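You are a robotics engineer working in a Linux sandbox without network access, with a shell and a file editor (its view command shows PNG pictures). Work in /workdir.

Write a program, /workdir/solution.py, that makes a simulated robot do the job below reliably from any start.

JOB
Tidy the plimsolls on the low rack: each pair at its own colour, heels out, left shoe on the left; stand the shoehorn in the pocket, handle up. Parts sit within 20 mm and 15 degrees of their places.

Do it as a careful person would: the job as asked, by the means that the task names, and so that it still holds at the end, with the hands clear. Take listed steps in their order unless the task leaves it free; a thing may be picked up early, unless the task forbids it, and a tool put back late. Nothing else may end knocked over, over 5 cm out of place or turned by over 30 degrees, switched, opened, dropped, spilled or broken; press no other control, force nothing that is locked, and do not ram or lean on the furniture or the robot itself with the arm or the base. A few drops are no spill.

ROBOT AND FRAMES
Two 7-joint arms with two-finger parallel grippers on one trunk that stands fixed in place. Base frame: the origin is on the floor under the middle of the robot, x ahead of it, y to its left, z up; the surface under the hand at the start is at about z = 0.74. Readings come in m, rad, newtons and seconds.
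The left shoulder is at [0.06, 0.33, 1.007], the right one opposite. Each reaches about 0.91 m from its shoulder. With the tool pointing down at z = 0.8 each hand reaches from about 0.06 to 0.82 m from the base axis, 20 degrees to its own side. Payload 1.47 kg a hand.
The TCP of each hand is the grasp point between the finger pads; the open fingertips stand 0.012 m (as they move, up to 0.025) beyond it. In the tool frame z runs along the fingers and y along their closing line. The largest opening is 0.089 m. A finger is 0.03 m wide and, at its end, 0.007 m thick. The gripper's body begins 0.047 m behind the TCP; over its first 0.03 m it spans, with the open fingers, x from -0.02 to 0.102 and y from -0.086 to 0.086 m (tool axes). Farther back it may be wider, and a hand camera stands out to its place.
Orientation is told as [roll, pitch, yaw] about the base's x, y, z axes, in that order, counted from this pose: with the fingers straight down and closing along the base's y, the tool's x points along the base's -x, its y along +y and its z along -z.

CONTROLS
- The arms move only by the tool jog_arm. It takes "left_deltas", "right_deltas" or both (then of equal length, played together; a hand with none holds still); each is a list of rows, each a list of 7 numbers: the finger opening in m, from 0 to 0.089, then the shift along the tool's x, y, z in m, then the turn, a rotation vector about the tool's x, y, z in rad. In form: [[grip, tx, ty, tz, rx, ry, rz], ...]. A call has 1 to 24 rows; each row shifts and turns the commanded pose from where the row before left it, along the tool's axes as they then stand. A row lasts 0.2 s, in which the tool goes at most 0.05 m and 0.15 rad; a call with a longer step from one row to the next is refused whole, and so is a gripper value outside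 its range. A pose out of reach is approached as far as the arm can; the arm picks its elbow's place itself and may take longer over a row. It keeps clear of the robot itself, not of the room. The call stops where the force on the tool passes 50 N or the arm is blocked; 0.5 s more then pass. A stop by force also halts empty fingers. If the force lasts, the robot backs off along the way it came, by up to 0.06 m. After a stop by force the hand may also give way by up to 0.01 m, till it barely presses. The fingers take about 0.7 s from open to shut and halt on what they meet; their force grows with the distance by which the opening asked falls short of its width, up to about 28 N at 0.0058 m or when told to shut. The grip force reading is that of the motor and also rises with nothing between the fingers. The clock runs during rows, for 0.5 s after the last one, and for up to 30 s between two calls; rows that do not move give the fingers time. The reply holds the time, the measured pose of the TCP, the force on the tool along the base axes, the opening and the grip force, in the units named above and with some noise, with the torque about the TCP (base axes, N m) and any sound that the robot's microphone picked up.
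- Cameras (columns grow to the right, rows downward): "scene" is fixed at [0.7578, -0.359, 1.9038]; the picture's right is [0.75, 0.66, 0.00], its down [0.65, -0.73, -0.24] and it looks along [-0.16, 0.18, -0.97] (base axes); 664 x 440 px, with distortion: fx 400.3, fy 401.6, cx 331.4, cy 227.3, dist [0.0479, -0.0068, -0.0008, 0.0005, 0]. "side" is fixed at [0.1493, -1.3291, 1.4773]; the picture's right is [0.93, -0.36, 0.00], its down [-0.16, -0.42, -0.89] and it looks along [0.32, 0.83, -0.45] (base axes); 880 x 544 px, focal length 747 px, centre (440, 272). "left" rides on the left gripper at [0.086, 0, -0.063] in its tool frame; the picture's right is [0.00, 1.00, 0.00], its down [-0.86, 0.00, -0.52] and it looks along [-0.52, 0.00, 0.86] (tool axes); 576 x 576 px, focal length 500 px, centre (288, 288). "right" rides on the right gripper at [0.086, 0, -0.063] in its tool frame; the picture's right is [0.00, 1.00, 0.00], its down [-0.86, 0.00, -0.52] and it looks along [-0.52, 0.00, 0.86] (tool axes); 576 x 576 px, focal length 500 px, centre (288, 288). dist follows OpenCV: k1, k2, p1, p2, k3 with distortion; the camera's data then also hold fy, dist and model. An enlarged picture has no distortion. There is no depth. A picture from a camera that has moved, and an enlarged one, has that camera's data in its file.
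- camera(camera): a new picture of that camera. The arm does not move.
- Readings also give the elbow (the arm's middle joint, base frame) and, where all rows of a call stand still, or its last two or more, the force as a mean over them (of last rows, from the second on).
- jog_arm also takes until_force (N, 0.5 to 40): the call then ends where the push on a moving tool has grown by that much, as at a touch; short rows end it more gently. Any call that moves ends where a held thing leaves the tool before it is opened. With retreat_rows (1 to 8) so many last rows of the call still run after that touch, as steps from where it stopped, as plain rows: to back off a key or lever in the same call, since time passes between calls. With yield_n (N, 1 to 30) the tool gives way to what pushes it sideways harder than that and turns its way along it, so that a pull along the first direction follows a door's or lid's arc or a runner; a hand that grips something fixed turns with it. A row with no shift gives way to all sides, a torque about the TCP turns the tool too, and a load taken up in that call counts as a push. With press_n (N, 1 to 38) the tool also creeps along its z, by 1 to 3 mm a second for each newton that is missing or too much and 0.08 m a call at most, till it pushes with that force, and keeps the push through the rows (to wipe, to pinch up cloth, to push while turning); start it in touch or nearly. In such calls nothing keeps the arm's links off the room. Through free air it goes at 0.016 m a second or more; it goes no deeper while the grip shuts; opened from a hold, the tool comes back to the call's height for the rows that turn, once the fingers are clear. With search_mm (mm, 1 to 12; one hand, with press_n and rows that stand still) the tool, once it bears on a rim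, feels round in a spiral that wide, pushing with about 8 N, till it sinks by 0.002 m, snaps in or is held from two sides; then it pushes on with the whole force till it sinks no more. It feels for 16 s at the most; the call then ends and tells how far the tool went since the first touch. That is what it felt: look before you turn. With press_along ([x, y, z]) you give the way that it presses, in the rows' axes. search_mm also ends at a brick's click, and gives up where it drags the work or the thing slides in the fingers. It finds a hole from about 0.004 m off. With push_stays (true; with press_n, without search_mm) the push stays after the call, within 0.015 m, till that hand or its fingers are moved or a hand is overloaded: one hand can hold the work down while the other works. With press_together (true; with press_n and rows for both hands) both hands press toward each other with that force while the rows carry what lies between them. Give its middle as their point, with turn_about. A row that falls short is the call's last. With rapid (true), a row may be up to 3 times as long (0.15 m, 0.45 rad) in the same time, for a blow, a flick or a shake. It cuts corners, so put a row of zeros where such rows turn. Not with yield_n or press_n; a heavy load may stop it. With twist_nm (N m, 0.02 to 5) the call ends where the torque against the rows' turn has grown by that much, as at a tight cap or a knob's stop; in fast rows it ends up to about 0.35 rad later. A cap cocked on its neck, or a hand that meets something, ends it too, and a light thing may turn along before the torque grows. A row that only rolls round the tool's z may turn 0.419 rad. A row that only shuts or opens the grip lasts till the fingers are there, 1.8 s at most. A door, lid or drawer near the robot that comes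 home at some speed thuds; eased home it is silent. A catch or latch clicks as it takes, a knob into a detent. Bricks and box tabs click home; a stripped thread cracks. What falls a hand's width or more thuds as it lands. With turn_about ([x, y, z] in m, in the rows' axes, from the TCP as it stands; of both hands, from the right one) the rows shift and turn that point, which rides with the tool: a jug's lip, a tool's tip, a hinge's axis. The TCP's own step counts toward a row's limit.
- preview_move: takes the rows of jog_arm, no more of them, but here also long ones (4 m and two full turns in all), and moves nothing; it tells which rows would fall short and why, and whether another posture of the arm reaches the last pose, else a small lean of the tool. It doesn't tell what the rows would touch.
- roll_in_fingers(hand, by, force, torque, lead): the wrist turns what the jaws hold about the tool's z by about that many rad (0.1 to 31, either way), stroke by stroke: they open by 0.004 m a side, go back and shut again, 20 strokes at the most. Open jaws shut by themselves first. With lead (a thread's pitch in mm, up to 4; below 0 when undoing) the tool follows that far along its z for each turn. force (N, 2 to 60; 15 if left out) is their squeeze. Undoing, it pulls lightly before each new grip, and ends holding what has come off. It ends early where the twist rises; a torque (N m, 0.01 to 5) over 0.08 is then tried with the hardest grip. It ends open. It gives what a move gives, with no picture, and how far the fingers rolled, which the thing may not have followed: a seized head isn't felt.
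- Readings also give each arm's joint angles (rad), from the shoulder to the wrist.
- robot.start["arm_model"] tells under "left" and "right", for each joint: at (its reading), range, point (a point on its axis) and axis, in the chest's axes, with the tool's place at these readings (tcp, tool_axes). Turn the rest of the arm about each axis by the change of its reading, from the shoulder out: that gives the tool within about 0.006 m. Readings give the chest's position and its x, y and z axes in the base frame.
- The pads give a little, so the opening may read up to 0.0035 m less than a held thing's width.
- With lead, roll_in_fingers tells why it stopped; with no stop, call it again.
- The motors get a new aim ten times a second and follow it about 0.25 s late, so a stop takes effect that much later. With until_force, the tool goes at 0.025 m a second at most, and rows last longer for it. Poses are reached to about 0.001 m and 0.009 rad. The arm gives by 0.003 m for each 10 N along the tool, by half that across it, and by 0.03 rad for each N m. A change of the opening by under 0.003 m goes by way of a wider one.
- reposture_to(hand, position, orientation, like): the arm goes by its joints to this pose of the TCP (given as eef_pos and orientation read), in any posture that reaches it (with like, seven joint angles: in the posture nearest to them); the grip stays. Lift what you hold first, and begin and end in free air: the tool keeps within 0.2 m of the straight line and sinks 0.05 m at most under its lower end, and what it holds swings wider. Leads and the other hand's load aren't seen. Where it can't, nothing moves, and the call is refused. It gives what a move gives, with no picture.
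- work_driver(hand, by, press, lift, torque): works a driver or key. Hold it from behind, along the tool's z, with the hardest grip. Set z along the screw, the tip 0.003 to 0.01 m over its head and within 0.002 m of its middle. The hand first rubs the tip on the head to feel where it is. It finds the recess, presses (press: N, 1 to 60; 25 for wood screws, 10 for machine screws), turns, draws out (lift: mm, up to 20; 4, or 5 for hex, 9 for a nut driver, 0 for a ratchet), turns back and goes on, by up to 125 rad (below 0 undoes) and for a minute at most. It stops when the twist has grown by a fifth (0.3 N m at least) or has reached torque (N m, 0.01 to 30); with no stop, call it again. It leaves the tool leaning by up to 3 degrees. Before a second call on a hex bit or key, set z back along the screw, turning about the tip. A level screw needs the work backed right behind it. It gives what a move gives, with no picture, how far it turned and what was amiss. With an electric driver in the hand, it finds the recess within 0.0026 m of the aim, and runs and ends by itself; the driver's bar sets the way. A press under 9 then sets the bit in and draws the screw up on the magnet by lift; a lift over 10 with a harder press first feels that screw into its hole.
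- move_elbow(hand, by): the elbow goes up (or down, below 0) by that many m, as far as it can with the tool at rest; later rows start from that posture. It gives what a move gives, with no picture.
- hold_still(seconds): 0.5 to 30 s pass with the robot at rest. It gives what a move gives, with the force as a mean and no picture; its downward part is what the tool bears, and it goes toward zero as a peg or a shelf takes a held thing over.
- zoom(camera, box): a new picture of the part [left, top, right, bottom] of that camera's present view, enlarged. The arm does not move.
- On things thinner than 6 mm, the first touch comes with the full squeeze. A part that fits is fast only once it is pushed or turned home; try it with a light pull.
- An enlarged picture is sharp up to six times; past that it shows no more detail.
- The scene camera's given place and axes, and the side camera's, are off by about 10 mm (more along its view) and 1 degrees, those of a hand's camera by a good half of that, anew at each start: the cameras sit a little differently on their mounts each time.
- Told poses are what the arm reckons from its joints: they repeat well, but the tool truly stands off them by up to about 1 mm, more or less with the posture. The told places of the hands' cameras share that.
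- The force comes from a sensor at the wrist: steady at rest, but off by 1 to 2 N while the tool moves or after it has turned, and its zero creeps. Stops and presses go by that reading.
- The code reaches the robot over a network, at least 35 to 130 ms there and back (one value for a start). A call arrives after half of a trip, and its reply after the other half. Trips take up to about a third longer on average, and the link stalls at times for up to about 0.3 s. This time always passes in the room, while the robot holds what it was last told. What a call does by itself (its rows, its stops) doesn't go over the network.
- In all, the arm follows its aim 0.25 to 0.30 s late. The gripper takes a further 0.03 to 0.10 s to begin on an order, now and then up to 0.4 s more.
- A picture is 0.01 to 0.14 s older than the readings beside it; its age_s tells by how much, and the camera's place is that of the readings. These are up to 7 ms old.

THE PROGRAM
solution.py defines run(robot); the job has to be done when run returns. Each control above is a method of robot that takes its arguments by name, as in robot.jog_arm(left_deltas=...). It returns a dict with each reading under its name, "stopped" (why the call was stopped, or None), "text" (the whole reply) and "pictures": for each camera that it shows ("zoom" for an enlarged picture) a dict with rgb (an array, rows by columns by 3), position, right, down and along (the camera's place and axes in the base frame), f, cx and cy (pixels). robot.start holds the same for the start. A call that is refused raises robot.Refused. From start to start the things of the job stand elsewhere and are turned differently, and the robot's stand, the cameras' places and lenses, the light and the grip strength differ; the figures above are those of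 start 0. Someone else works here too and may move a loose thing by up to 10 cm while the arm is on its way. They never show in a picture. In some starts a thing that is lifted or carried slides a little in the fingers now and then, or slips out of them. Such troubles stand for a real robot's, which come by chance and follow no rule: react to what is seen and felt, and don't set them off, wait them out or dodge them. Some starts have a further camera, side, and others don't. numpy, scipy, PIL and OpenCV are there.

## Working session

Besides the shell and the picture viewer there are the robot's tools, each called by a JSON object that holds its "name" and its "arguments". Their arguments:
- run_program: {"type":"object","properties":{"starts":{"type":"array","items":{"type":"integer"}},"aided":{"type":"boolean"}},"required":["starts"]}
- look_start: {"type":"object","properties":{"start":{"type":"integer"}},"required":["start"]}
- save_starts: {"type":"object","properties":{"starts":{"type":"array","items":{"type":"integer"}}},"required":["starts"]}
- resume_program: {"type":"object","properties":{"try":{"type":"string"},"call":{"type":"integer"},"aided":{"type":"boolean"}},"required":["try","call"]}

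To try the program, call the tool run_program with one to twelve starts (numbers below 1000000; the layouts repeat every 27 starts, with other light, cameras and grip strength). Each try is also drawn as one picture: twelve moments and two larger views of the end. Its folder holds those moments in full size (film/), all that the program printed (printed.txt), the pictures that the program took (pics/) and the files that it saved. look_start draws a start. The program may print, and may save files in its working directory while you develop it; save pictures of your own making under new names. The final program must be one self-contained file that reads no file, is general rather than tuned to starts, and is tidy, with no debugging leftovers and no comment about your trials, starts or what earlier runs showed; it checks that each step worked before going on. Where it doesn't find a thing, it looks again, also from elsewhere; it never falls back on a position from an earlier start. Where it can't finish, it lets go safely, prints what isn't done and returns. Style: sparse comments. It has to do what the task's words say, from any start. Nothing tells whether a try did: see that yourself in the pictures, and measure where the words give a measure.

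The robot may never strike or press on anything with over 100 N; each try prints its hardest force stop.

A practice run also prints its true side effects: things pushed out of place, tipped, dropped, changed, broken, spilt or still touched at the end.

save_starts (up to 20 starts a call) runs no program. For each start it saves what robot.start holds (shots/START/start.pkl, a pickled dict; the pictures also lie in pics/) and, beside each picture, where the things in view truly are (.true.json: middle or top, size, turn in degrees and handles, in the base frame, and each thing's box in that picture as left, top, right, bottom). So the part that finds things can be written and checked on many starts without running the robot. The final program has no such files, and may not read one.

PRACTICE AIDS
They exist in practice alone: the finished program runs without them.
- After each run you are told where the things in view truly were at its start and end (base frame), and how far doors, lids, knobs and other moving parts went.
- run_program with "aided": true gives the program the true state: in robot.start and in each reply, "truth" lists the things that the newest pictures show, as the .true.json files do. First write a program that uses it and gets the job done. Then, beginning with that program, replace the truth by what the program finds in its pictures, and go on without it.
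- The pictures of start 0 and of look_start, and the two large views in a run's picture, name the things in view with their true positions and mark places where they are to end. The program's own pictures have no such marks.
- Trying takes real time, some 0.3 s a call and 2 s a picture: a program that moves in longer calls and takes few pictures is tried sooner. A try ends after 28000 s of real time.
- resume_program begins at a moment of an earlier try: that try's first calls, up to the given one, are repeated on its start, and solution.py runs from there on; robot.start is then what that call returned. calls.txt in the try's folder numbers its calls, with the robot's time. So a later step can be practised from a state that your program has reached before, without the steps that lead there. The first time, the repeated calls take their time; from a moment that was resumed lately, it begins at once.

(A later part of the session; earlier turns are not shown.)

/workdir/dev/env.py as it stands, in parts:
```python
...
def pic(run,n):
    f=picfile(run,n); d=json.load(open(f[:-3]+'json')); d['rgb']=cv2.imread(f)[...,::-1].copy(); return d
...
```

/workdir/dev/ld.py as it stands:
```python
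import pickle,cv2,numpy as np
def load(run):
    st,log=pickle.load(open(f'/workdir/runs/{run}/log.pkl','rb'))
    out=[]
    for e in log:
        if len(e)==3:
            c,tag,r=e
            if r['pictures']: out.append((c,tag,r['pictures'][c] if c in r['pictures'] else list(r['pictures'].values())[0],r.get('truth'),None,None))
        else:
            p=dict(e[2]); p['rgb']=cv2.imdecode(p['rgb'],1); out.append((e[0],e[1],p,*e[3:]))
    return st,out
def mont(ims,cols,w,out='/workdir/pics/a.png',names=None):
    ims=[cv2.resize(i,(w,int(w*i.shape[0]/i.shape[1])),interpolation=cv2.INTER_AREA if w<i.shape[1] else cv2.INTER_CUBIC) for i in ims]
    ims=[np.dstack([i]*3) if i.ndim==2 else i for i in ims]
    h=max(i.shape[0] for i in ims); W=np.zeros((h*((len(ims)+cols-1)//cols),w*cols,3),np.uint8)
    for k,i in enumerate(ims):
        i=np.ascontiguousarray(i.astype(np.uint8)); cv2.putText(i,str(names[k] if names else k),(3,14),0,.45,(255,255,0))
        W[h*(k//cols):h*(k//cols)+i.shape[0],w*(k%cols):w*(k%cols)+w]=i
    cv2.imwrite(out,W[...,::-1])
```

{"name": "run_program", "arguments": {"starts": [15550,15740,10990,11370,11750,12130,13080,13460,14030,14790,14980,15170]}}

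```text
start 15550: the program ran to its end; ended at 808 s after 447 calls; force stops 0; side effects: none; picture: runs/025_start15550/film.png
truly, at the start (base frame, m): low plimsoll rack middle [0.594, -0.126, 0.806], turned 90.0 degrees; yellow plimsoll middle [0.599, -0.263, 0.819], turned -179.0 degrees; yellow plimsoll middle [0.603, 0.253, 0.819], turned -1.0 degrees; blue plimsoll middle [0.605, -0.357, 0.819], turned -1.0 degrees; blue plimsoll middle [0.602, -0.435, 0.819], turned -2.0 degrees; pink plimsoll middle [0.604, -0.609, 0.819], turned 2.0 degrees; pink plimsoll middle [0.601, -0.013, 0.819], turned 178.0 degrees; green plimsoll middle [0.604, 0.331, 0.819], turned 2.0 degrees; green plimsoll middle [0.598, -0.529, 0.819], turned -178.0 degrees; orange plimsoll middle [0.604, 0.159, 0.819], turned 0.0 degrees; orange plimsoll middle [0.601, 0.081, 0.819], turned -2.0 degrees; white plimsoll middle [0.602, -0.093, 0.818], turned -1.0 degrees; white plimsoll middle [0.599, -0.185, 0.819], turned 178.0 degrees; shoehorn middle [0.397, -0.277, 0.747], turned -97.0 degrees
truly, at the end (base frame, m): low plimsoll rack middle [0.594, -0.126, 0.806], turned 90.0 degrees; yellow plimsoll middle [0.602, -0.612, 0.819], turned -178.0 degrees; yellow plimsoll middle [0.6, -0.53, 0.819], turned 179.0 degrees; blue plimsoll middle [0.602, -0.437, 0.819], turned -179.0 degrees; blue plimsoll middle [0.604, -0.357, 0.819], turned 179.0 degrees; pink plimsoll middle [0.604, -0.262, 0.819], turned -179.0 degrees; pink plimsoll middle [0.604, -0.182, 0.819], turned 177.0 degrees; green plimsoll middle [0.602, -0.094, 0.819], turned -179.0 degrees; green plimsoll middle [0.603, -0.012, 0.819], turned 178.0 degrees; orange plimsoll middle [0.603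, 0.08, 0.819], turned -180.0 degrees; orange plimsoll middle [0.603, 0.16, 0.819], turned 178.0 degrees; white plimsoll middle [0.604, 0.255, 0.818], turned -178.0 degrees; white plimsoll middle [0.604, 0.333, 0.819], turned 178.0 degrees; shoehorn middle [0.599, 0.407, 0.839], turned 95.0 degrees
All plimsolls and the shoehorn are in place.
{'moves': 19, 'straighten': 9} real 1011 events 3

start 15740: the program ran to its end; ended at 748 s after 425 calls; force stops 0; side effects: none; picture: runs/025_start15740/film.png
truly, at the start (base frame, m): low plimsoll rack middle [0.59, 0.167, 0.806], turned 89.0 degrees; yellow plimsoll middle [0.593, 0.03, 0.819], turned -179.0 degrees; yellow plimsoll middle [0.605, 0.546, 0.819], turned -2.0 degrees; blue plimsoll middle [0.598, -0.065, 0.819], turned -2.0 degrees; blue plimsoll middle [0.594, -0.142, 0.819], turned -3.0 degrees; pink plimsoll middle [0.593, -0.316, 0.819], turned 1.0 degrees; pink plimsoll middle [0.599, 0.28, 0.819], turned 178.0 degrees; green plimsoll middle [0.607, 0.623, 0.819], turned 1.0 degrees; green plimsoll middle [0.588, -0.236, 0.819], turned -179.0 degrees; orange plimsoll middle [0.604, 0.451, 0.819], turned -1.0 degrees; orange plimsoll middle [0.601, 0.374, 0.819], turned -3.0 degrees; white plimsoll middle [0.598, 0.2, 0.818], turned -2.0 degrees; white plimsoll middle [0.594, 0.108, 0.819], turned 177.0 degrees; shoehorn middle [0.438, -0.278, 0.747], turned -92.0 degrees
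truly, at the end (base frame, m): low plimsoll rack middle [0.59, 0.167, 0.806], turned 89.0 degrees; yellow plimsoll middle [0.589, -0.318, 0.819], turned -180.0 degrees; yellow plimsoll middle [0.591, -0.235, 0.819], turned 179.0 degrees; blue plimsoll middle [0.594, -0.142, 0.819], turned -180.0 degrees; blue plimsoll middle [0.594, -0.064, 0.819], turned 178.0 degrees; pink plimsoll middle [0.596, 0.032, 0.819], turned 180.0 degrees; pink plimsoll middle [0.597, 0.107, 0.819], turned 178.0 degrees; green plimsoll middle [0.596, 0.199, 0.819], turned 180.0 degrees; green plimsoll middle [0.601, 0.279, 0.819], turned 177.0 degrees; orange plimsoll middle [0.602, 0.372, 0.819], turned 180.0 degrees; orange plimsoll middle [0.604, 0.449, 0.819], turned 178.0 degrees; white plimsoll middle [0.604, 0.543, 0.818], turned -180.0 degrees; white plimsoll middle [0.607, 0.626, 0.819], turned 177.0 degrees; shoehorn middle [0.609, 0.7, 0.839], turned 85.0 degrees
All plimsolls and the shoehorn are in place.
{'moves': 20, 'straighten': 5} real 981 events 5

start 10990: the program ran to its end; ended at 642 s after 377 calls; force stops 0; side effects: none; picture: runs/025_start10990/film.png
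truly, at the start (base frame, m): low plimsoll rack middle [0.651, -0.01, 0.806], turned -90.0 degrees; yellow plimsoll middle [0.644, 0.127, 0.819], turned 2.0 degrees; yellow plimsoll middle [0.645, -0.389, 0.819], turned 179.0 degrees; blue plimsoll middle [0.638, 0.221, 0.819], turned 180.0 degrees; blue plimsoll middle [0.64, 0.299, 0.819], turned 178.0 degrees; pink plimsoll middle [0.636, 0.473, 0.819], turned -177.0 degrees; pink plimsoll middle [0.644, -0.123, 0.819], turned -1.0 degrees; green plimsoll middle [0.645, -0.467, 0.819], turned -177.0 degrees; green plimsoll middle [0.643, 0.393, 0.819], turned 2.0 degrees; orange plimsoll middle [0.643, -0.295, 0.819], turned -180.0 degrees; orange plimsoll middle [0.645, -0.217, 0.819], turned 178.0 degrees; white plimsoll middle [0.643, -0.043, 0.818], turned 179.0 degrees; white plimsoll middle [0.645, 0.049, 0.819], turned -2.0 degrees; shoehorn middle [0.443, -0.235, 0.747], turned -90.0 degrees
truly, at the end (base frame, m): low plimsoll rack middle [0.651, -0.01, 0.806], turned -90.0 degrees; yellow plimsoll middle [0.64, 0.475, 0.819], turned 2.0 degrees; yellow plimsoll middle [0.639, 0.392, 0.819], turned 0.0 degrees; blue plimsoll middle [0.641, 0.3, 0.819], turned 1.0 degrees; blue plimsoll middle [0.642, 0.221, 0.819], turned -1.0 degrees; pink plimsoll middle [0.643, 0.125, 0.819], turned 1.0 degrees; pink plimsoll middle [0.644, 0.049, 0.819], turned -1.0 degrees; green plimsoll middle [0.643, -0.041, 0.819], turned 2.0 degrees; green plimsoll middle [0.645, -0.121, 0.819], turned 0.0 degrees; orange plimsoll middle [0.643, -0.216, 0.819], turned 2.0 degrees; orange plimsoll middle [0.646, -0.295, 0.819], turned 0.0 degrees; white plimsoll middle [0.645, -0.388, 0.818], turned 1.0 degrees; white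 plimsoll middle [0.646, -0.469, 0.819], turned 1.0 degrees; shoehorn middle [0.65, -0.543, 0.839], turned -86.0 degrees
All plimsolls and the shoehorn are in place.
{'straighten': 5, 'moves': 17} real 836 events 3

start 11370: the program ran to its end; ended at 617 s after 364 calls; force stops 0; side effects: none; picture: runs/025_start11370/film.png
truly, at the start (base frame, m): low plimsoll rack middle [0.659, 0.041, 0.806], turned -89.0 degrees; yellow plimsoll middle [0.651, 0.178, 0.819], turned 3.0 degrees; yellow plimsoll middle [0.66, -0.338, 0.819], turned -180.0 degrees; blue plimsoll middle [0.643, 0.272, 0.819], turned -179.0 degrees; blue plimsoll middle [0.644, 0.35, 0.819], turned 179.0 degrees; pink plimsoll middle [0.638, 0.524, 0.819], turned -176.0 degrees; pink plimsoll middle [0.655, -0.072, 0.819], turned 0.0 degrees; green plimsoll middle [0.661, -0.416, 0.819], turned -176.0 degrees; green plimsoll middle [0.646, 0.444, 0.819], turned 3.0 degrees; orange plimsoll middle [0.657, -0.244, 0.819], turned -179.0 degrees; orange plimsoll middle [0.657, -0.166, 0.819], turned 179.0 degrees; white plimsoll middle [0.653, 0.008, 0.818], turned -180.0 degrees; white plimsoll middle [0.653, 0.1, 0.819], turned -1.0 degrees; shoehorn middle [0.474, -0.211, 0.747], turned -99.0 degrees
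truly, at the end (base frame, m): low plimsoll rack middle [0.659, 0.041, 0.806], turned -89.0 degrees; yellow plimsoll middle [0.641, 0.527, 0.819], turned 3.0 degrees; yellow plimsoll middle [0.644, 0.445, 0.819], turned 0.0 degrees; blue plimsoll middle [0.645, 0.352, 0.819], turned 2.0 degrees; blue plimsoll middle [0.647, 0.273, 0.819], turned 0.0 degrees; pink plimsoll middle [0.649, 0.177, 0.819], turned 1.0 degrees; pink plimsoll middle [0.651, 0.099, 0.819], turned 1.0 degrees; green plimsoll middle [0.653, 0.009, 0.819], turned 2.0 degrees; green plimsoll middle [0.654, -0.073, 0.819], turned 1.0 degrees; orange plimsoll middle [0.656, -0.166, 0.819], turned 3.0 degrees; orange plimsoll middle [0.656, -0.246, 0.819], turned 0.0 degrees; white plimsoll middle [0.657, -0.338, 0.818], turned 1.0 degrees; white plimsoll middle [0.661, -0.42, 0.819], turned 1.0 degrees; shoehorn middle [0.665, -0.491, 0.839], turned -91.0 degrees
All plimsolls and the shoehorn are in place.
{'straighten': 6, 'moves': 17} real 792 events 0

start 11750: the program ran to its end; ended at 2284 s after 1453 calls; force stops 0; side effects: none; picture: runs/025_start11750/film.png
truly, at the start (base frame, m): low plimsoll rack middle [0.573, 0.062, 0.806], turned -91.0 degrees; yellow plimsoll middle [0.57, 0.199, 0.819], turned 1.0 degrees; yellow plimsoll middle [0.559, -0.317, 0.819], turned 178.0 degrees; blue plimsoll middle [0.565, 0.293, 0.819], turned 178.0 degrees; blue plimsoll middle [0.569, 0.371, 0.819], turned 177.0 degrees; pink plimsoll middle [0.569, 0.545, 0.819], turned -178.0 degrees; pink plimsoll middle [0.565, -0.051, 0.819], turned -2.0 degrees; green plimsoll middle [0.557, -0.395, 0.819], turned -179.0 degrees; green plimsoll middle [0.575, 0.465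, 0.819], turned 1.0 degrees; orange plimsoll middle [0.56, -0.223, 0.819], turned 179.0 degrees; orange plimsoll middle [0.563, -0.145, 0.819], turned 177.0 degrees; white plimsoll middle [0.565, 0.029, 0.818], turned 178.0 degrees; white plimsoll middle [0.569, 0.121, 0.819], turned -3.0 degrees; shoehorn middle [0.363, -0.328, 0.747], turned -80.0 degrees
truly, at the end (base frame, m): low plimsoll rack middle [0.573, 0.062, 0.806], turned -91.0 degrees; yellow plimsoll middle [0.573, 0.546, 0.819], turned 1.0 degrees; yellow plimsoll middle [0.569, 0.464, 0.819], turned 1.0 degrees; blue plimsoll middle [0.566, 0.368, 0.842], turned -1.0 degrees; blue plimsoll middle [0.621, 0.343, 0.8], turned -92.0 degrees; pink plimsoll middle [0.569, 0.2, 0.819], turned 0.0 degrees; pink plimsoll middle [0.567, 0.121, 0.819], turned -1.0 degrees; green plimsoll middle [0.565, 0.032, 0.819], turned 1.0 degrees; green plimsoll middle [0.563, -0.051, 0.819], turned -2.0 degrees; orange plimsoll middle [0.561, -0.144, 0.819], turned 0.0 degrees; orange plimsoll middle [0.56, -0.222, 0.819], turned -2.0 degrees; white plimsoll middle [0.558, -0.315, 0.818], turned 0.0 degrees; white plimsoll middle [0.559, -0.397, 0.819], turned 0.0 degrees; shoehorn middle [0.558, -0.47, 0.839], turned -91.0 degrees
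Not in place: blue L plimsoll, blue R plimsoll
{'moves': 73, 'straighten': 9} real 3213 events 70

start 12130: the program ran to its end; ended at 630 s after 367 calls; force stops 0; side effects: none; picture: runs/025_start12130/film.png
truly, at the start (base frame, m): low plimsoll rack middle [0.556, -0.012, 0.806], turned -90.0 degrees; yellow plimsoll middle [0.55, 0.125, 0.819], turned 2.0 degrees; yellow plimsoll middle [0.548, -0.391, 0.819], turned 179.0 degrees; blue plimsoll middle [0.544, 0.219, 0.819], turned 179.0 degrees; blue plimsoll middle [0.547, 0.297, 0.819], turned 178.0 degrees; pink plimsoll middle [0.544, 0.471, 0.819], turned -178.0 degrees; pink plimsoll middle [0.549, -0.125, 0.819], turned -1.0 degrees; green plimsoll middle [0.547, -0.469, 0.819], turned -178.0 degrees; green plimsoll middle [0.551, 0.391, 0.819], turned 2.0 degrees; orange plimsoll middle [0.547, -0.297, 0.819], turned 180.0 degrees; orange plimsoll middle [0.549, -0.219, 0.819], turned 178.0 degrees; white plimsoll middle [0.548, -0.045, 0.818], turned 179.0 degrees; white plimsoll middle [0.551, 0.047, 0.819], turned -2.0 degrees; shoehorn middle [0.399, -0.243, 0.747], turned -101.0 degrees
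truly, at the end (base frame, m): low plimsoll rack middle [0.556, -0.012, 0.806], turned -90.0 degrees; yellow plimsoll middle [0.549, 0.473, 0.819], turned 1.0 degrees; yellow plimsoll middle [0.548, 0.391, 0.819], turned -1.0 degrees; blue plimsoll middle [0.55, 0.299, 0.819], turned 1.0 degrees; blue plimsoll middle [0.548, 0.22, 0.819], turned -1.0 degrees; pink plimsoll middle [0.549, 0.125, 0.819], turned 0.0 degrees; pink plimsoll middle [0.549, 0.047, 0.819], turned -1.0 degrees; green plimsoll middle [0.547, -0.044, 0.819], turned 0.0 degrees; green plimsoll middle [0.547, -0.124, 0.819], turned -2.0 degrees; orange plimsoll middle [0.547, -0.219, 0.819], turned 1.0 degrees; orange plimsoll middle [0.548, -0.298, 0.819], turned -2.0 degrees; white plimsoll middle [0.547, -0.392, 0.818], turned 1.0 degrees; white plimsoll middle [0.545, -0.472, 0.819], turned -2.0 degrees; shoehorn middle [0.551, -0.545, 0.839], turned -85.0 degrees
All plimsolls and the shoehorn are in place.
{'moves': 17, 'straighten': 2} real 832 events 0

start 13080: the program ran to its end; ended at 710 s after 413 calls; force stops 0; side effects: none; picture: runs/025_start13080/film.png
truly, at the start (base frame, m): low plimsoll rack middle [0.629, 0.14, 0.806], turned -90.0 degrees; yellow plimsoll middle [0.623, 0.277, 0.819], turned 2.0 degrees; yellow plimsoll middle [0.624, -0.239, 0.819], turned 179.0 degrees; blue plimsoll middle [0.616, 0.371, 0.819], turned 180.0 degrees; blue plimsoll middle [0.618, 0.449, 0.819], turned 178.0 degrees; pink plimsoll middle [0.614, 0.623, 0.819], turned -177.0 degrees; pink plimsoll middle [0.623, 0.027, 0.819], turned -1.0 degrees; green plimsoll middle [0.624, -0.317, 0.819], turned -177.0 degrees; green plimsoll middle [0.622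, 0.543, 0.819], turned 2.0 degrees; orange plimsoll middle [0.622, -0.145, 0.819], turned -180.0 degrees; orange plimsoll middle [0.624, -0.067, 0.819], turned 178.0 degrees; white plimsoll middle [0.622, 0.107, 0.818], turned 179.0 degrees; white plimsoll middle [0.624, 0.199, 0.819], turned -2.0 degrees; shoehorn middle [0.468, -0.267, 0.747], turned -80.0 degrees
truly, at the end (base frame, m): low plimsoll rack middle [0.629, 0.14, 0.806], turned -90.0 degrees; yellow plimsoll middle [0.617, 0.625, 0.819], turned 2.0 degrees; yellow plimsoll middle [0.618, 0.545, 0.819], turned 0.0 degrees; blue plimsoll middle [0.621, 0.451, 0.819], turned 1.0 degrees; blue plimsoll middle [0.62, 0.371, 0.819], turned -1.0 degrees; pink plimsoll middle [0.62, 0.276, 0.819], turned 1.0 degrees; pink plimsoll middle [0.621, 0.2, 0.819], turned -1.0 degrees; green plimsoll middle [0.62, 0.108, 0.819], turned 1.0 degrees; green plimsoll middle [0.622, 0.028, 0.819], turned -1.0 degrees; orange plimsoll middle [0.623, -0.066, 0.819], turned 1.0 degrees; orange plimsoll middle [0.622, -0.145, 0.819], turned 0.0 degrees; white plimsoll middle [0.621, -0.239, 0.818], turned 0.0 degrees; white plimsoll middle [0.625, -0.319, 0.819], turned 1.0 degrees; shoehorn middle [0.623, -0.392, 0.839], turned -91.0 degrees
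All plimsolls and the shoehorn are in place.
{'moves': 19, 'straighten': 5} real 929 events 0

start 13460: the program ran to its end; ended at 662 s after 374 calls; force stops 0; side effects: none; picture: runs/025_start13460/film.png
truly, at the start (base frame, m): low plimsoll rack middle [0.582, 0.01, 0.806], turned -92.0 degrees; yellow plimsoll middle [0.582, 0.147, 0.819], turned -1.0 degrees; yellow plimsoll middle [0.559, -0.369, 0.819], turned 177.0 degrees; blue plimsoll middle [0.58, 0.241, 0.819], turned 177.0 degrees; blue plimsoll middle [0.586, 0.319, 0.819], turned 175.0 degrees; pink plimsoll middle [0.59, 0.493, 0.819], turned -180.0 degrees; pink plimsoll middle [0.571, -0.103, 0.819], turned -4.0 degrees; green plimsoll middle [0.556, -0.446, 0.819], turned -180.0 degrees; green plimsoll middle [0.593, 0.413, 0.819], turned -1.0 degrees; orange plimsoll middle [0.562, -0.274, 0.819], turned 178.0 degrees; orange plimsoll middle [0.567, -0.197, 0.819], turned 176.0 degrees; white plimsoll middle [0.573, -0.023, 0.818], turned 177.0 degrees; white plimsoll middle [0.58, 0.069, 0.819], turned -4.0 degrees; shoehorn middle [0.37, -0.181, 0.747], turned -98.0 degrees
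truly, at the end (base frame, m): low plimsoll rack middle [0.582, 0.01, 0.806], turned -92.0 degrees; yellow plimsoll middle [0.596, 0.495, 0.819], turned -1.0 degrees; yellow plimsoll middle [0.592, 0.413, 0.819], turned -3.0 degrees; blue plimsoll middle [0.587, 0.32, 0.819], turned -1.0 degrees; blue plimsoll middle [0.583, 0.241, 0.819], turned -4.0 degrees; pink plimsoll middle [0.58, 0.146, 0.819], turned -2.0 degrees; pink plimsoll middle [0.576, 0.07, 0.819], turned -4.0 degrees; green plimsoll middle [0.572, -0.02, 0.819], turned 0.0 degrees; green plimsoll middle [0.571, -0.102, 0.819], turned -4.0 degrees; orange plimsoll middle [0.567, -0.196, 0.819], turned -1.0 degrees; orange plimsoll middle [0.563, -0.272, 0.819], turned -4.0 degrees; white plimsoll middle [0.558, -0.366, 0.818], turned -1.0 degrees; white plimsoll middle [0.557, -0.45, 0.819], turned -4.0 degrees; shoehorn middle [0.555, -0.522, 0.839], turned -95.0 degrees
All plimsolls and the shoehorn are in place.
{'straighten': 5, 'moves': 17} real 855 events 1

start 14030: the program ran to its end; ended at 669 s after 394 calls; force stops 0; side effects: none; picture: runs/025_start14030/film.png
truly, at the start (base frame, m): low plimsoll rack middle [0.592, 0.174, 0.806], turned -88.0 degrees; yellow plimsoll middle [0.582, 0.311, 0.819], turned 4.0 degrees; yellow plimsoll middle [0.597, -0.205, 0.819], turned -179.0 degrees; blue plimsoll middle [0.572, 0.405, 0.819], turned -179.0 degrees; blue plimsoll middle [0.572, 0.483, 0.819], turned 180.0 degrees; pink plimsoll middle [0.564, 0.657, 0.819], turned -176.0 degrees; pink plimsoll middle [0.589, 0.061, 0.819], turned 1.0 degrees; green plimsoll middle [0.599, -0.283, 0.819], turned -176.0 degrees; green plimsoll middle [0.573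, 0.577, 0.819], turned 4.0 degrees; orange plimsoll middle [0.593, -0.111, 0.819], turned -178.0 degrees; orange plimsoll middle [0.592, -0.033, 0.819], turned 180.0 degrees; white plimsoll middle [0.586, 0.141, 0.818], turned -179.0 degrees; white plimsoll middle [0.585, 0.233, 0.819], turned 0.0 degrees; shoehorn middle [0.384, -0.173, 0.747], turned -95.0 degrees
truly, at the end (base frame, m): low plimsoll rack middle [0.592, 0.174, 0.806], turned -88.0 degrees; yellow plimsoll middle [0.567, 0.659, 0.819], turned 4.0 degrees; yellow plimsoll middle [0.572, 0.576, 0.819], turned 1.0 degrees; blue plimsoll middle [0.573, 0.486, 0.819], turned 3.0 degrees; blue plimsoll middle [0.576, 0.405, 0.819], turned 1.0 degrees; pink plimsoll middle [0.579, 0.31, 0.819], turned 3.0 degrees; pink plimsoll middle [0.584, 0.234, 0.819], turned 1.0 degrees; green plimsoll middle [0.585, 0.142, 0.819], turned 3.0 degrees; green plimsoll middle [0.588, 0.062, 0.819], turned 1.0 degrees; orange plimsoll middle [0.593, -0.032, 0.819], turned 2.0 degrees; orange plimsoll middle [0.593, -0.112, 0.819], turned 2.0 degrees; white plimsoll middle [0.597, -0.207, 0.818], turned 2.0 degrees; white plimsoll middle [0.6, -0.285, 0.819], turned 2.0 degrees; shoehorn middle [0.608, -0.358, 0.839], turned -89.0 degrees; scrubbing brush middle [0.437, -0.779, 0.782], turned -10.0 degrees
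All plimsolls and the shoehorn are in place.
{'moves': 19, 'straighten': 5} real 859 events 4

start 14790: the program ran to its end; ended at 682 s after 391 calls; force stops 0; side effects: none; picture: runs/025_start14790/film.png
truly, at the start (base frame, m): low plimsoll rack middle [0.564, 0.021, 0.806], turned -90.0 degrees; yellow plimsoll middle [0.559, 0.158, 0.819], turned 1.0 degrees; yellow plimsoll middle [0.556, -0.358, 0.819], turned 179.0 degrees; blue plimsoll middle [0.553, 0.252, 0.819], turned 179.0 degrees; blue plimsoll middle [0.556, 0.33, 0.819], turned 178.0 degrees; pink plimsoll middle [0.553, 0.504, 0.819], turned -178.0 degrees; pink plimsoll middle [0.557, -0.092, 0.819], turned -1.0 degrees; green plimsoll middle [0.555, -0.436, 0.819], turned -178.0 degrees; green plimsoll middle [0.56, 0.424, 0.819], turned 2.0 degrees; orange plimsoll middle [0.555, -0.264, 0.819], turned 180.0 degrees; orange plimsoll middle [0.557, -0.186, 0.819], turned 178.0 degrees; white plimsoll middle [0.557, -0.012, 0.818], turned 179.0 degrees; white plimsoll middle [0.559, 0.08, 0.819], turned -2.0 degrees; shoehorn middle [0.412, -0.282, 0.747], turned -88.0 degrees
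truly, at the end (base frame, m): low plimsoll rack middle [0.564, 0.021, 0.806], turned -90.0 degrees; yellow plimsoll middle [0.557, 0.507, 0.819], turned 2.0 degrees; yellow plimsoll middle [0.558, 0.425, 0.819], turned -1.0 degrees; blue plimsoll middle [0.556, 0.332, 0.819], turned 1.0 degrees; blue plimsoll middle [0.557, 0.252, 0.819], turned -1.0 degrees; pink plimsoll middle [0.557, 0.158, 0.819], turned 0.0 degrees; pink plimsoll middle [0.557, 0.081, 0.819], turned -1.0 degrees; green plimsoll middle [0.556, -0.011, 0.819], turned 1.0 degrees; green plimsoll middle [0.555, -0.092, 0.819], turned -2.0 degrees; orange plimsoll middle [0.556, -0.185, 0.819], turned 1.0 degrees; orange plimsoll middle [0.555, -0.264, 0.819], turned -2.0 degrees; white plimsoll middle [0.555, -0.357, 0.818], turned 1.0 degrees; white plimsoll middle [0.556, -0.438, 0.819], turned -1.0 degrees; shoehorn middle [0.562, -0.512, 0.839], turned -87.0 degrees
All plimsolls and the shoehorn are in place.
{'moves': 19, 'straighten': 4} real 874 events 2

start 14980: the program ran to its end; ended at 716 s after 421 calls; force stops 0; side effects: none; picture: runs/025_start14980/film.png
truly, at the start (base frame, m): low plimsoll rack middle [0.681, 0.129, 0.806], turned -90.0 degrees; yellow plimsoll middle [0.675, 0.266, 0.819], turned 2.0 degrees; yellow plimsoll middle [0.676, -0.25, 0.819], turned 179.0 degrees; blue plimsoll middle [0.668, 0.36, 0.819], turned 180.0 degrees; blue plimsoll middle [0.671, 0.438, 0.819], turned 178.0 degrees; pink plimsoll middle [0.667, 0.612, 0.819], turned -177.0 degrees; pink plimsoll middle [0.675, 0.016, 0.819], turned -1.0 degrees; green plimsoll middle [0.676, -0.328, 0.819], turned -177.0 degrees; green plimsoll middle [0.674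, 0.532, 0.819], turned 2.0 degrees; orange plimsoll middle [0.674, -0.156, 0.819], turned -180.0 degrees; orange plimsoll middle [0.676, -0.078, 0.819], turned 178.0 degrees; white plimsoll middle [0.674, 0.096, 0.818], turned 179.0 degrees; white plimsoll middle [0.676, 0.188, 0.819], turned -2.0 degrees; shoehorn middle [0.506, -0.148, 0.747], turned -82.0 degrees
truly, at the end (base frame, m): low plimsoll rack middle [0.681, 0.129, 0.806], turned -90.0 degrees; yellow plimsoll middle [0.671, 0.613, 0.819], turned 2.0 degrees; yellow plimsoll middle [0.671, 0.533, 0.819], turned -1.0 degrees; blue plimsoll middle [0.673, 0.438, 0.819], turned 1.0 degrees; blue plimsoll middle [0.672, 0.36, 0.819], turned 0.0 degrees; pink plimsoll middle [0.673, 0.265, 0.819], turned 1.0 degrees; pink plimsoll middle [0.672, 0.186, 0.819], turned -2.0 degrees; green plimsoll middle [0.675, 0.098, 0.819], turned 1.0 degrees; green plimsoll middle [0.673, 0.016, 0.819], turned -1.0 degrees; orange plimsoll middle [0.673, -0.077, 0.819], turned 1.0 degrees; orange plimsoll middle [0.673, -0.157, 0.819], turned -1.0 degrees; white plimsoll middle [0.675, -0.251, 0.818], turned 3.0 degrees; white plimsoll middle [0.678, -0.331, 0.819], turned 0.0 degrees; shoehorn middle [0.677, -0.404, 0.839], turned -88.0 degrees
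All plimsolls and the shoehorn are in place.
{'straighten': 4, 'moves': 19} real 950 events 1

start 15170: the program ran to its end; ended at 663 s after 381 calls; force stops 0; side effects: none; picture: runs/025_start15170/film.png
truly, at the start (base frame, m): low plimsoll rack middle [0.639, 0.124, 0.806], turned -89.0 degrees; yellow plimsoll middle [0.632, 0.26, 0.819], turned 2.0 degrees; yellow plimsoll middle [0.637, -0.256, 0.819], turned 180.0 degrees; blue plimsoll middle [0.624, 0.355, 0.819], turned -180.0 degrees; blue plimsoll middle [0.626, 0.432, 0.819], turned 179.0 degrees; pink plimsoll middle [0.621, 0.607, 0.819], turned -177.0 degrees; pink plimsoll middle [0.634, 0.011, 0.819], turned -1.0 degrees; green plimsoll middle [0.637, -0.333, 0.819], turned -177.0 degrees; green plimsoll middle [0.629, 0.527, 0.819], turned 3.0 degrees; orange plimsoll middle [0.634, -0.161, 0.819], turned -179.0 degrees; orange plimsoll middle [0.636, -0.084, 0.819], turned 179.0 degrees; white plimsoll middle [0.632, 0.091, 0.818], turned 180.0 degrees; white plimsoll middle [0.633, 0.183, 0.819], turned -1.0 degrees; shoehorn middle [0.476, -0.188, 0.747], turned -105.0 degrees
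truly, at the end (base frame, m): low plimsoll rack middle [0.639, 0.124, 0.806], turned -89.0 degrees; yellow plimsoll middle [0.625, 0.608, 0.819], turned 3.0 degrees; yellow plimsoll middle [0.625, 0.526, 0.819], turned 0.0 degrees; blue plimsoll middle [0.629, 0.435, 0.819], turned 2.0 degrees; blue plimsoll middle [0.629, 0.354, 0.819], turned -1.0 degrees; pink plimsoll middle [0.629, 0.259, 0.819], turned 1.0 degrees; pink plimsoll middle [0.632, 0.182, 0.819], turned -1.0 degrees; green plimsoll middle [0.633, 0.091, 0.819], turned 2.0 degrees; green plimsoll middle [0.633, 0.009, 0.819], turned -1.0 degrees; orange plimsoll middle [0.634, -0.082, 0.819], turned 2.0 degrees; orange plimsoll middle [0.635, -0.164, 0.819], turned -1.0 degrees; white plimsoll middle [0.636, -0.256, 0.818], turned 1.0 degrees; white plimsoll middle [0.637, -0.336, 0.819], turned 1.0 degrees; shoehorn middle [0.645, -0.409, 0.839], turned -86.0 degrees
All plimsolls and the shoehorn are in place.
{'straighten': 5, 'moves': 18} real 876 events 1
```

```bash
cd /workdir; grep -H '!!' runs/025_*/trace.txt | sed 's/runs.025_start//; s/.trace.txt//' | cut -c1-150
```

```text
10990:   91 #54 !! find white R plimsoll True flat [0.001 0.046 0.045] y-1 t0 []
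10990:  112 #64 !!   slide yellow R plimsoll 0 []
10990:  505 #300 !!   slide orange R plimsoll 0 []
11750:  386 #230 !!   slide blue R plimsoll 0 []
11750:  393 #236 !!   confirm blue R plimsoll False [] label
11750:  393 #236 !!   set blue R plimsoll True  [-0.01  -0.001 -0.045] y-1 t0 []
11750:  409 #246 !!   slide blue L plimsoll -24.8 []
11750:  423 #258 !!   confirm blue L plimsoll False [] mid 0.33 max 0.48@50
11750:  424 #259 !! pick failed blue L plimsoll
11750:  435 #265 !! find blue L plimsoll True askew [0.032 0.299 0.079] y0 t34 []
11750:  458 #275 !!   slide blue L plimsoll 5.7 []
11750:  521 #323 !!   slide blue L plimsoll 0 []
11750:  637 #391 !!   slide blue L plimsoll 0 []
11750:  691 #422 !! STOP stopped in row 5 (left hand): the held thing left the tool; the commanded pose is now the 
11750:  698 #428 !! find blue L plimsoll True flat [-0.172  0.303  0.   ] y92 t0 []
11750:  813 #502 !!   slide pink L plimsoll 0 []
11750:  820 #508 !!   confirm pink L plimsoll False [] label
11750:  820 #508 !!   set pink L plimsoll True  [-0.036  0.001  0.   ] y1 t0 []
11750:  929 #582 !!   slide blue L plimsoll -12.9 []
11750:  943 #594 !!   confirm blue L plimsoll False [] mid 0.17 max 0.32@10
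11750:  945 #595 !! pick failed blue L plimsoll
11750:  955 #601 !! find blue L plimsoll True askew [0.015 0.3   0.07 ] y2 t36 []
11750:  977 #611 !!   slide blue L plimsoll 7.2 []
11750: 1020 #644 !!   slide blue L plimsoll -13.5 []
11750: 1041 #661 !!   slide blue L plimsoll 6.0 []
11750: 1075 #683 !! find blue L plimsoll True askew [0.006 0.301 0.066] y1 t23 []
11750: 1075 #683 !! INSPECT False
11750: 1099 #693 !!   slide blue L plimsoll 0 []
11750: 1100 #694 !! STOP stopped in row 3 (left hand): the held thing left the tool; the commanded pose is now the 
11750: 1107 #700 !! find blue L plimsoll True flat [-0.188  0.352  0.   ] y90 t0 []
11750: 1143 #727 !!   slide blue L plimsoll -18.8 []
11750: 1163 #743 !!   slide blue L plimsoll 0 []
11750: 1197 #765 !! find blue L plimsoll True askew [0.015 0.3   0.07 ] y0 t23 []
11750: 1197 #765 !! INSPECT False
11750: 1263 #808 !!   slide blue L plimsoll -15.2 []
11750: 1282 #824 !!   slide blue L plimsoll 0 []
11750: 1317 #847 !! find blue L plimsoll True askew [0.012 0.301 0.068] y1 t24 []
11750: 1317 #847 !! INSPECT False
11750: 1419 #900 !! find blue L plimsoll True askew [0.013 0.301 0.069] y1 t24 []
11750: 1419 #900 !! INSPECT False
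11750: 1443 #910 !!   slide blue L plimsoll 6.5 []
11750: 1488 #942 !!   slide blue L plimsoll -10.1 []
11750: 1509 #959 !!   slide blue L plimsoll 5.7 []
11750: 1530 #975 !!   slide blue L plimsoll 0 []
11750: 1566 #997 !! find blue L plimsoll True askew [0.006 0.3   0.066] y2 t23 []
11750: 1566 #997 !! INSPECT False
11750: 1590 #1007 !!   slide blue L plimsoll 5.5 []
11750: 1636 #1040 !!   slide blue L plimsoll -17.5 []
11750: 1657 #1056 !!   slide blue L plimsoll 0 []
11750: 1692 #1078 !! find blue L plimsoll True askew [0.015 0.299 0.07 ] y-1 t21 []
11750: 1692 #1078 !! INSPECT False
11750: 1760 #1121 !!   slide blue L plimsoll -12.5 []
11750: 1783 #1138 !!   slide blue L plimsoll 7.1 []
11750: 1805 #1154 !!   slide blue L plimsoll 7.5 []
11750: 1839 #1177 !! find blue L plimsoll True askew [0.004 0.296 0.066] y-2 t23 []
11750: 1839 #1177 !! INSPECT False
11750: 1881 #1199 !! find blue L plimsoll True askew [0.002 0.295 0.067] y-1 t21 []
11750: 1881 #1199 !! INSPECT False
11750: 1904 #1209 !!   slide blue L plimsoll 5.9 []
11750: 1948 #1241 !!   slide blue L plimsoll -13.3 []
11750: 1982 #1263 !! find blue L plimsoll True askew [0.01  0.3   0.068] y1 t22 []
11750: 1982 #1263 !! INSPECT False
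11750: 2052 #1306 !!   slide blue L plimsoll -17.4 []
11750: 2073 #1322 !!   slide blue L plimsoll 10.1 []
11750: 2106 #1344 !! find blue L plimsoll True askew [0.004 0.295 0.066] y-2 t20 []
11750: 2106 #1344 !! INSPECT False
11750: 2146 #1364 !! find blue L plimsoll True flat [-0.193  0.295  0.   ] y91 t0 []
11750: 2183 #1391 !!   slide blue L plimsoll -13.8 []
11750: 2205 #1408 !!   slide blue L plimsoll 8.7 []
11750: 2238 #1430 !! find blue L plimsoll True askew [0.002 0.294 0.066] y-0 t22 []
11750: 2238 #1430 !! INSPECT False
11750: 2280 #1452 !! find blue L plimsoll True askew [0.002 0.295 0.067] y-1 t21 []
11750: 2280 #1452 !! INSPECT False
13460:  146 #81 !!   slide green L plimsoll 0 []
14030:  274 #163 !!   confirm yellow R plimsoll False [] mid -0.00 max 0.13@25
14030:  275 #164 !! pick failed yellow R plimsoll
14030:  281 #168 !! find yellow R plimsoll True flat [-0.242 -0.115  0.   ] y90 t0 []
14030:  299 #178 !!   slide yellow R plimsoll 0 []
14790:  344 #197 !! pick failed yellow L plimsoll
14790:  349 #201 !! find yellow L plimsoll True flat [-0.19  0.38  0.  ] y-91 t0 []
14980:  108 #62 !! find white R plimsoll True flat [0.001 0.046 0.045] y-1 t0 []
15170:  491 #285 !!   slide orange L plimsoll 0 []
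15550:  136 #75 !!   slide yellow R plimsoll 0 []
15550:  207 #113 !!   slide green L plimsoll 0 []
15550:  622 #350 !!   slide orange L plimsoll 0 []
15740:  227 #132 !!   slide green R plimsoll 0 []
15740:  356 #211 !!   confirm yellow L plimsoll False [] mid 0.18 max 0.27@57
15740:  358 #212 !! pick failed yellow L plimsoll
15740:  363 #216 !! find yellow L plimsoll True flat [-0.211 -0.27   0.   ] y92 t0 []
15740:  678 #390 !!   regauge True [ 0.003  0.    -0.004] y-0 t4 []
```

```bash
cd /workdir; sed -n '/#219 /,/#250 /p' runs/025_start11750/trace.txt | cut -c1-190; grep -n "MOVE blue R\|blue R" runs/025_start11750/trace.txt | cut -c1-170 | head; cd dev; python - <<'EOF'
from env import *
r='025_start11750'; ns=[226,230,236,246,252,1452]
mont([pic(r,n)['rgb'] for n in ns],3,420,names=ns)
EOF
```

```text
216:  363 #218 MOVE blue R plimsoll left [ -0.014  -0.003   0.042 180.      8.      0.   ] cost 191 [-0.003  0.296  0.045] y176 t0 -> [-0.002  0.219  0.045] y0 t0 real 47
219:  372 #222   confirm blue R plimsoll True [] label
222:  377 #225   confirm blue R plimsoll True [] label
227:  386 #230 !!   slide blue R plimsoll 0 []
233:  393 #236 !!   confirm blue R plimsoll False [] label
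234:  393 #236 !!   set blue R plimsoll True  [-0.01  -0.001 -0.045] y-1 t0 []
```

View /workdir/pics/a.png

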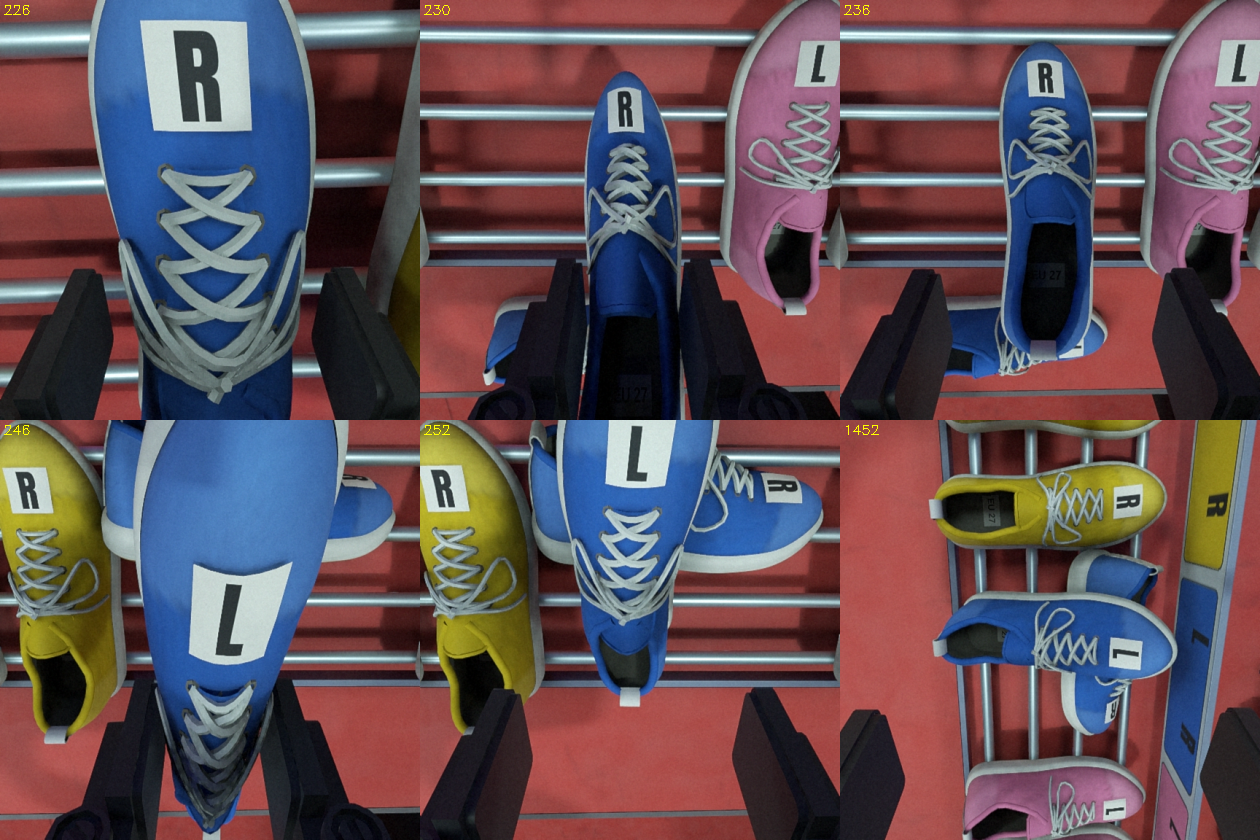

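```bash
cd /workdir; sed -n '220,252p' runs/025_start11750/trace.txt | cut -c1-150 | sed 's/ j \[[^]]*\]//'; grep -h -A1 "confirm.*plimsoll True" runs/025_start11750/trace.txt | grep "jog_ . 1 " | sed 's/.* w //; s/ F.*//' | head -14 | tr '\n' ' '; cd dev; python - <<'EOF'
from env import *
L=[('025_start10990',64),('025_start10990',300),('025_start13460',81),('025_start15550',113),('025_start11750',502),('025_start11750',582),('025_start11750',727),('025_start11750',611)]
mont([pic(r,n)['rgb'] for r,n in L],4,300,names=[n for r,n in L])
EOF
```

```text
  373 #223     jog_ l 2 [0.584 0.375 0.887] [-3.  8.  0.] w 0.0636 F [0.5, 0.2, -0.2] 
  377 #224     jog_ l 16 [0.584 0.373 0.828] [-3.  8.  0.] w 0.0636 F [-0.3, 0.2, 0.0] 
  377 #225   confirm blue R plimsoll True [] label
  379 #226     jog_ l 1 [0.584 0.373 0.83 ] [-3.  8.  0.] w 0.0331 F [0.0, 1.1, 3.8] 
  380 #227     jog_ l 3 [0.583 0.372 0.888] [-3.  8.  0.] w 0.0324 F [-0.1, 0.1, -0.9] 
  385 #228     jog_ l 24 [0.555 0.292 0.944] [179.   8.   0.] w 0.0304 F [-0.2, -0.1, -0.7] 
  386 #229     jog_ l 1 [0.555 0.292 0.945] [179.   8.   0.] w 0.0304 F [-0.3, -0.4, -0.5] 
  386 #230 !!   slide blue R plimsoll 0 []
  388 #231     jog_ l 3 [0.555 0.291 0.892] [179.   8.   0.] w 0.0304 F [0.1, -0.4, 0.0] 
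  390 #232     jog_ l 14 [0.554 0.291 0.875] [179.   8.   0.] w 0.0304 F [0.5, -0.2, 0.1] stopped in row 6 (lef
  391 #233     jog_ l 1 [0.554 0.291 0.875] [179.   8.   0.] w 0.064 F [0.0, -0.1, -0.1] 
  392 #234     jog_ l 3 [0.554 0.291 0.935] [179.   8.   0.] w 0.064 F [0.2, 0.2, -0.4] 
  393 #235     jog_ l 1 [0.554 0.292 0.943] [179.   8.   0.] w 0.0636 F [0.0, 0.5, -0.6] 
  393 #236 !!   confirm blue R plimsoll False [] label
  393 #236 !!   set blue R plimsoll True  [-0.01  -0.001 -0.045] y-1 t0 []
  393 #236 MOVE blue L plimsoll left [ -0.014   0.003   0.042 180.      8.      0.   ] cost 128 [-0.175  0.25   0.   ] y-89 t0 -> [-0.002  0.298  0.04
  397 #238     jog_ l 12 [0.398 0.341 0.944] [90.  8. -1.] w 0.064 F [-0.2, 0.3, 0.0] 
  397 #239   confirm blue L plimsoll True [] label
  398 #240     jog_ l 4 [0.397 0.342 0.841] [90.  8.  0.] w 0.064 F [-0.3, 0.0, -0.4] 
  402 #241     jog_ l 15 [0.397 0.341 0.782] [91.  8. -0.] w 0.064 F [0.2, -0.2, 0.1] 
  402 #242   confirm blue L plimsoll True [] label
  404 #243     jog_ l 1 [0.398 0.341 0.786] [91.  8. -0.] w 0.0316 F [1.1, -0.8, 5.3] 
  405 #244     jog_ l 3 [0.396 0.341 0.842] [91.  8. -0.] w 0.032 F [0.5, 0.1, -1.3] 
  409 #245     jog_ l 15 [0.556 0.375 0.945] [179.   8.  -0.] w 0.0316 F [0.1, 0.1, -0.8] 
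  409 #246 !!   slide blue L plimsoll -24.8 []
  410 #247     jog_ l 3 [0.581 0.375 0.892] [179.   8.  -0.] w 0.0316 F [-0.4, -0.2, -1.4] 
  412 #248     jog_ l 14 [0.58  0.375 0.868] [179.   8.   0.] w 0.0316 F [-0.8, -0.3, -0.8] stopped in row 7 (l
  414 #249     jog_ l 1 [0.58  0.374 0.868] [179.   8.   0.] w 0.064 F [0.3, 0.0, -0.5] 
  415 #250     jog_ l 3 [0.58  0.375 0.928] [179.   8.   0.] w 0.064 F [-0.1, 0.2, -0.5] 
  416 #251     jog_ l 1 [0.555 0.375 0.944] [180.   8.   0.] w 0.064 F [-0.2, 0.6, -0.5] 
  416 #252   confirm blue L plimsoll True [] mid 0.48 max 0.50@111
  416 #252   set blue L plimsoll True  [0. 0. 0.] y0 t0 []
  416 #252 MOVE blue L plimsoll left [ -0.014   0.003   0.042 180.      8.      0.   ] cost 93 [-0.002  0.298  0.045] y0 t0 -> [-0.002  0.298  0.045] 
0.0331 0.0331 0.0328 0.0324 0.0331 0.0328 0.0324 0.0331 0.0331 0.0328 0.0331 0.0331 0.0316 0.0316 
```

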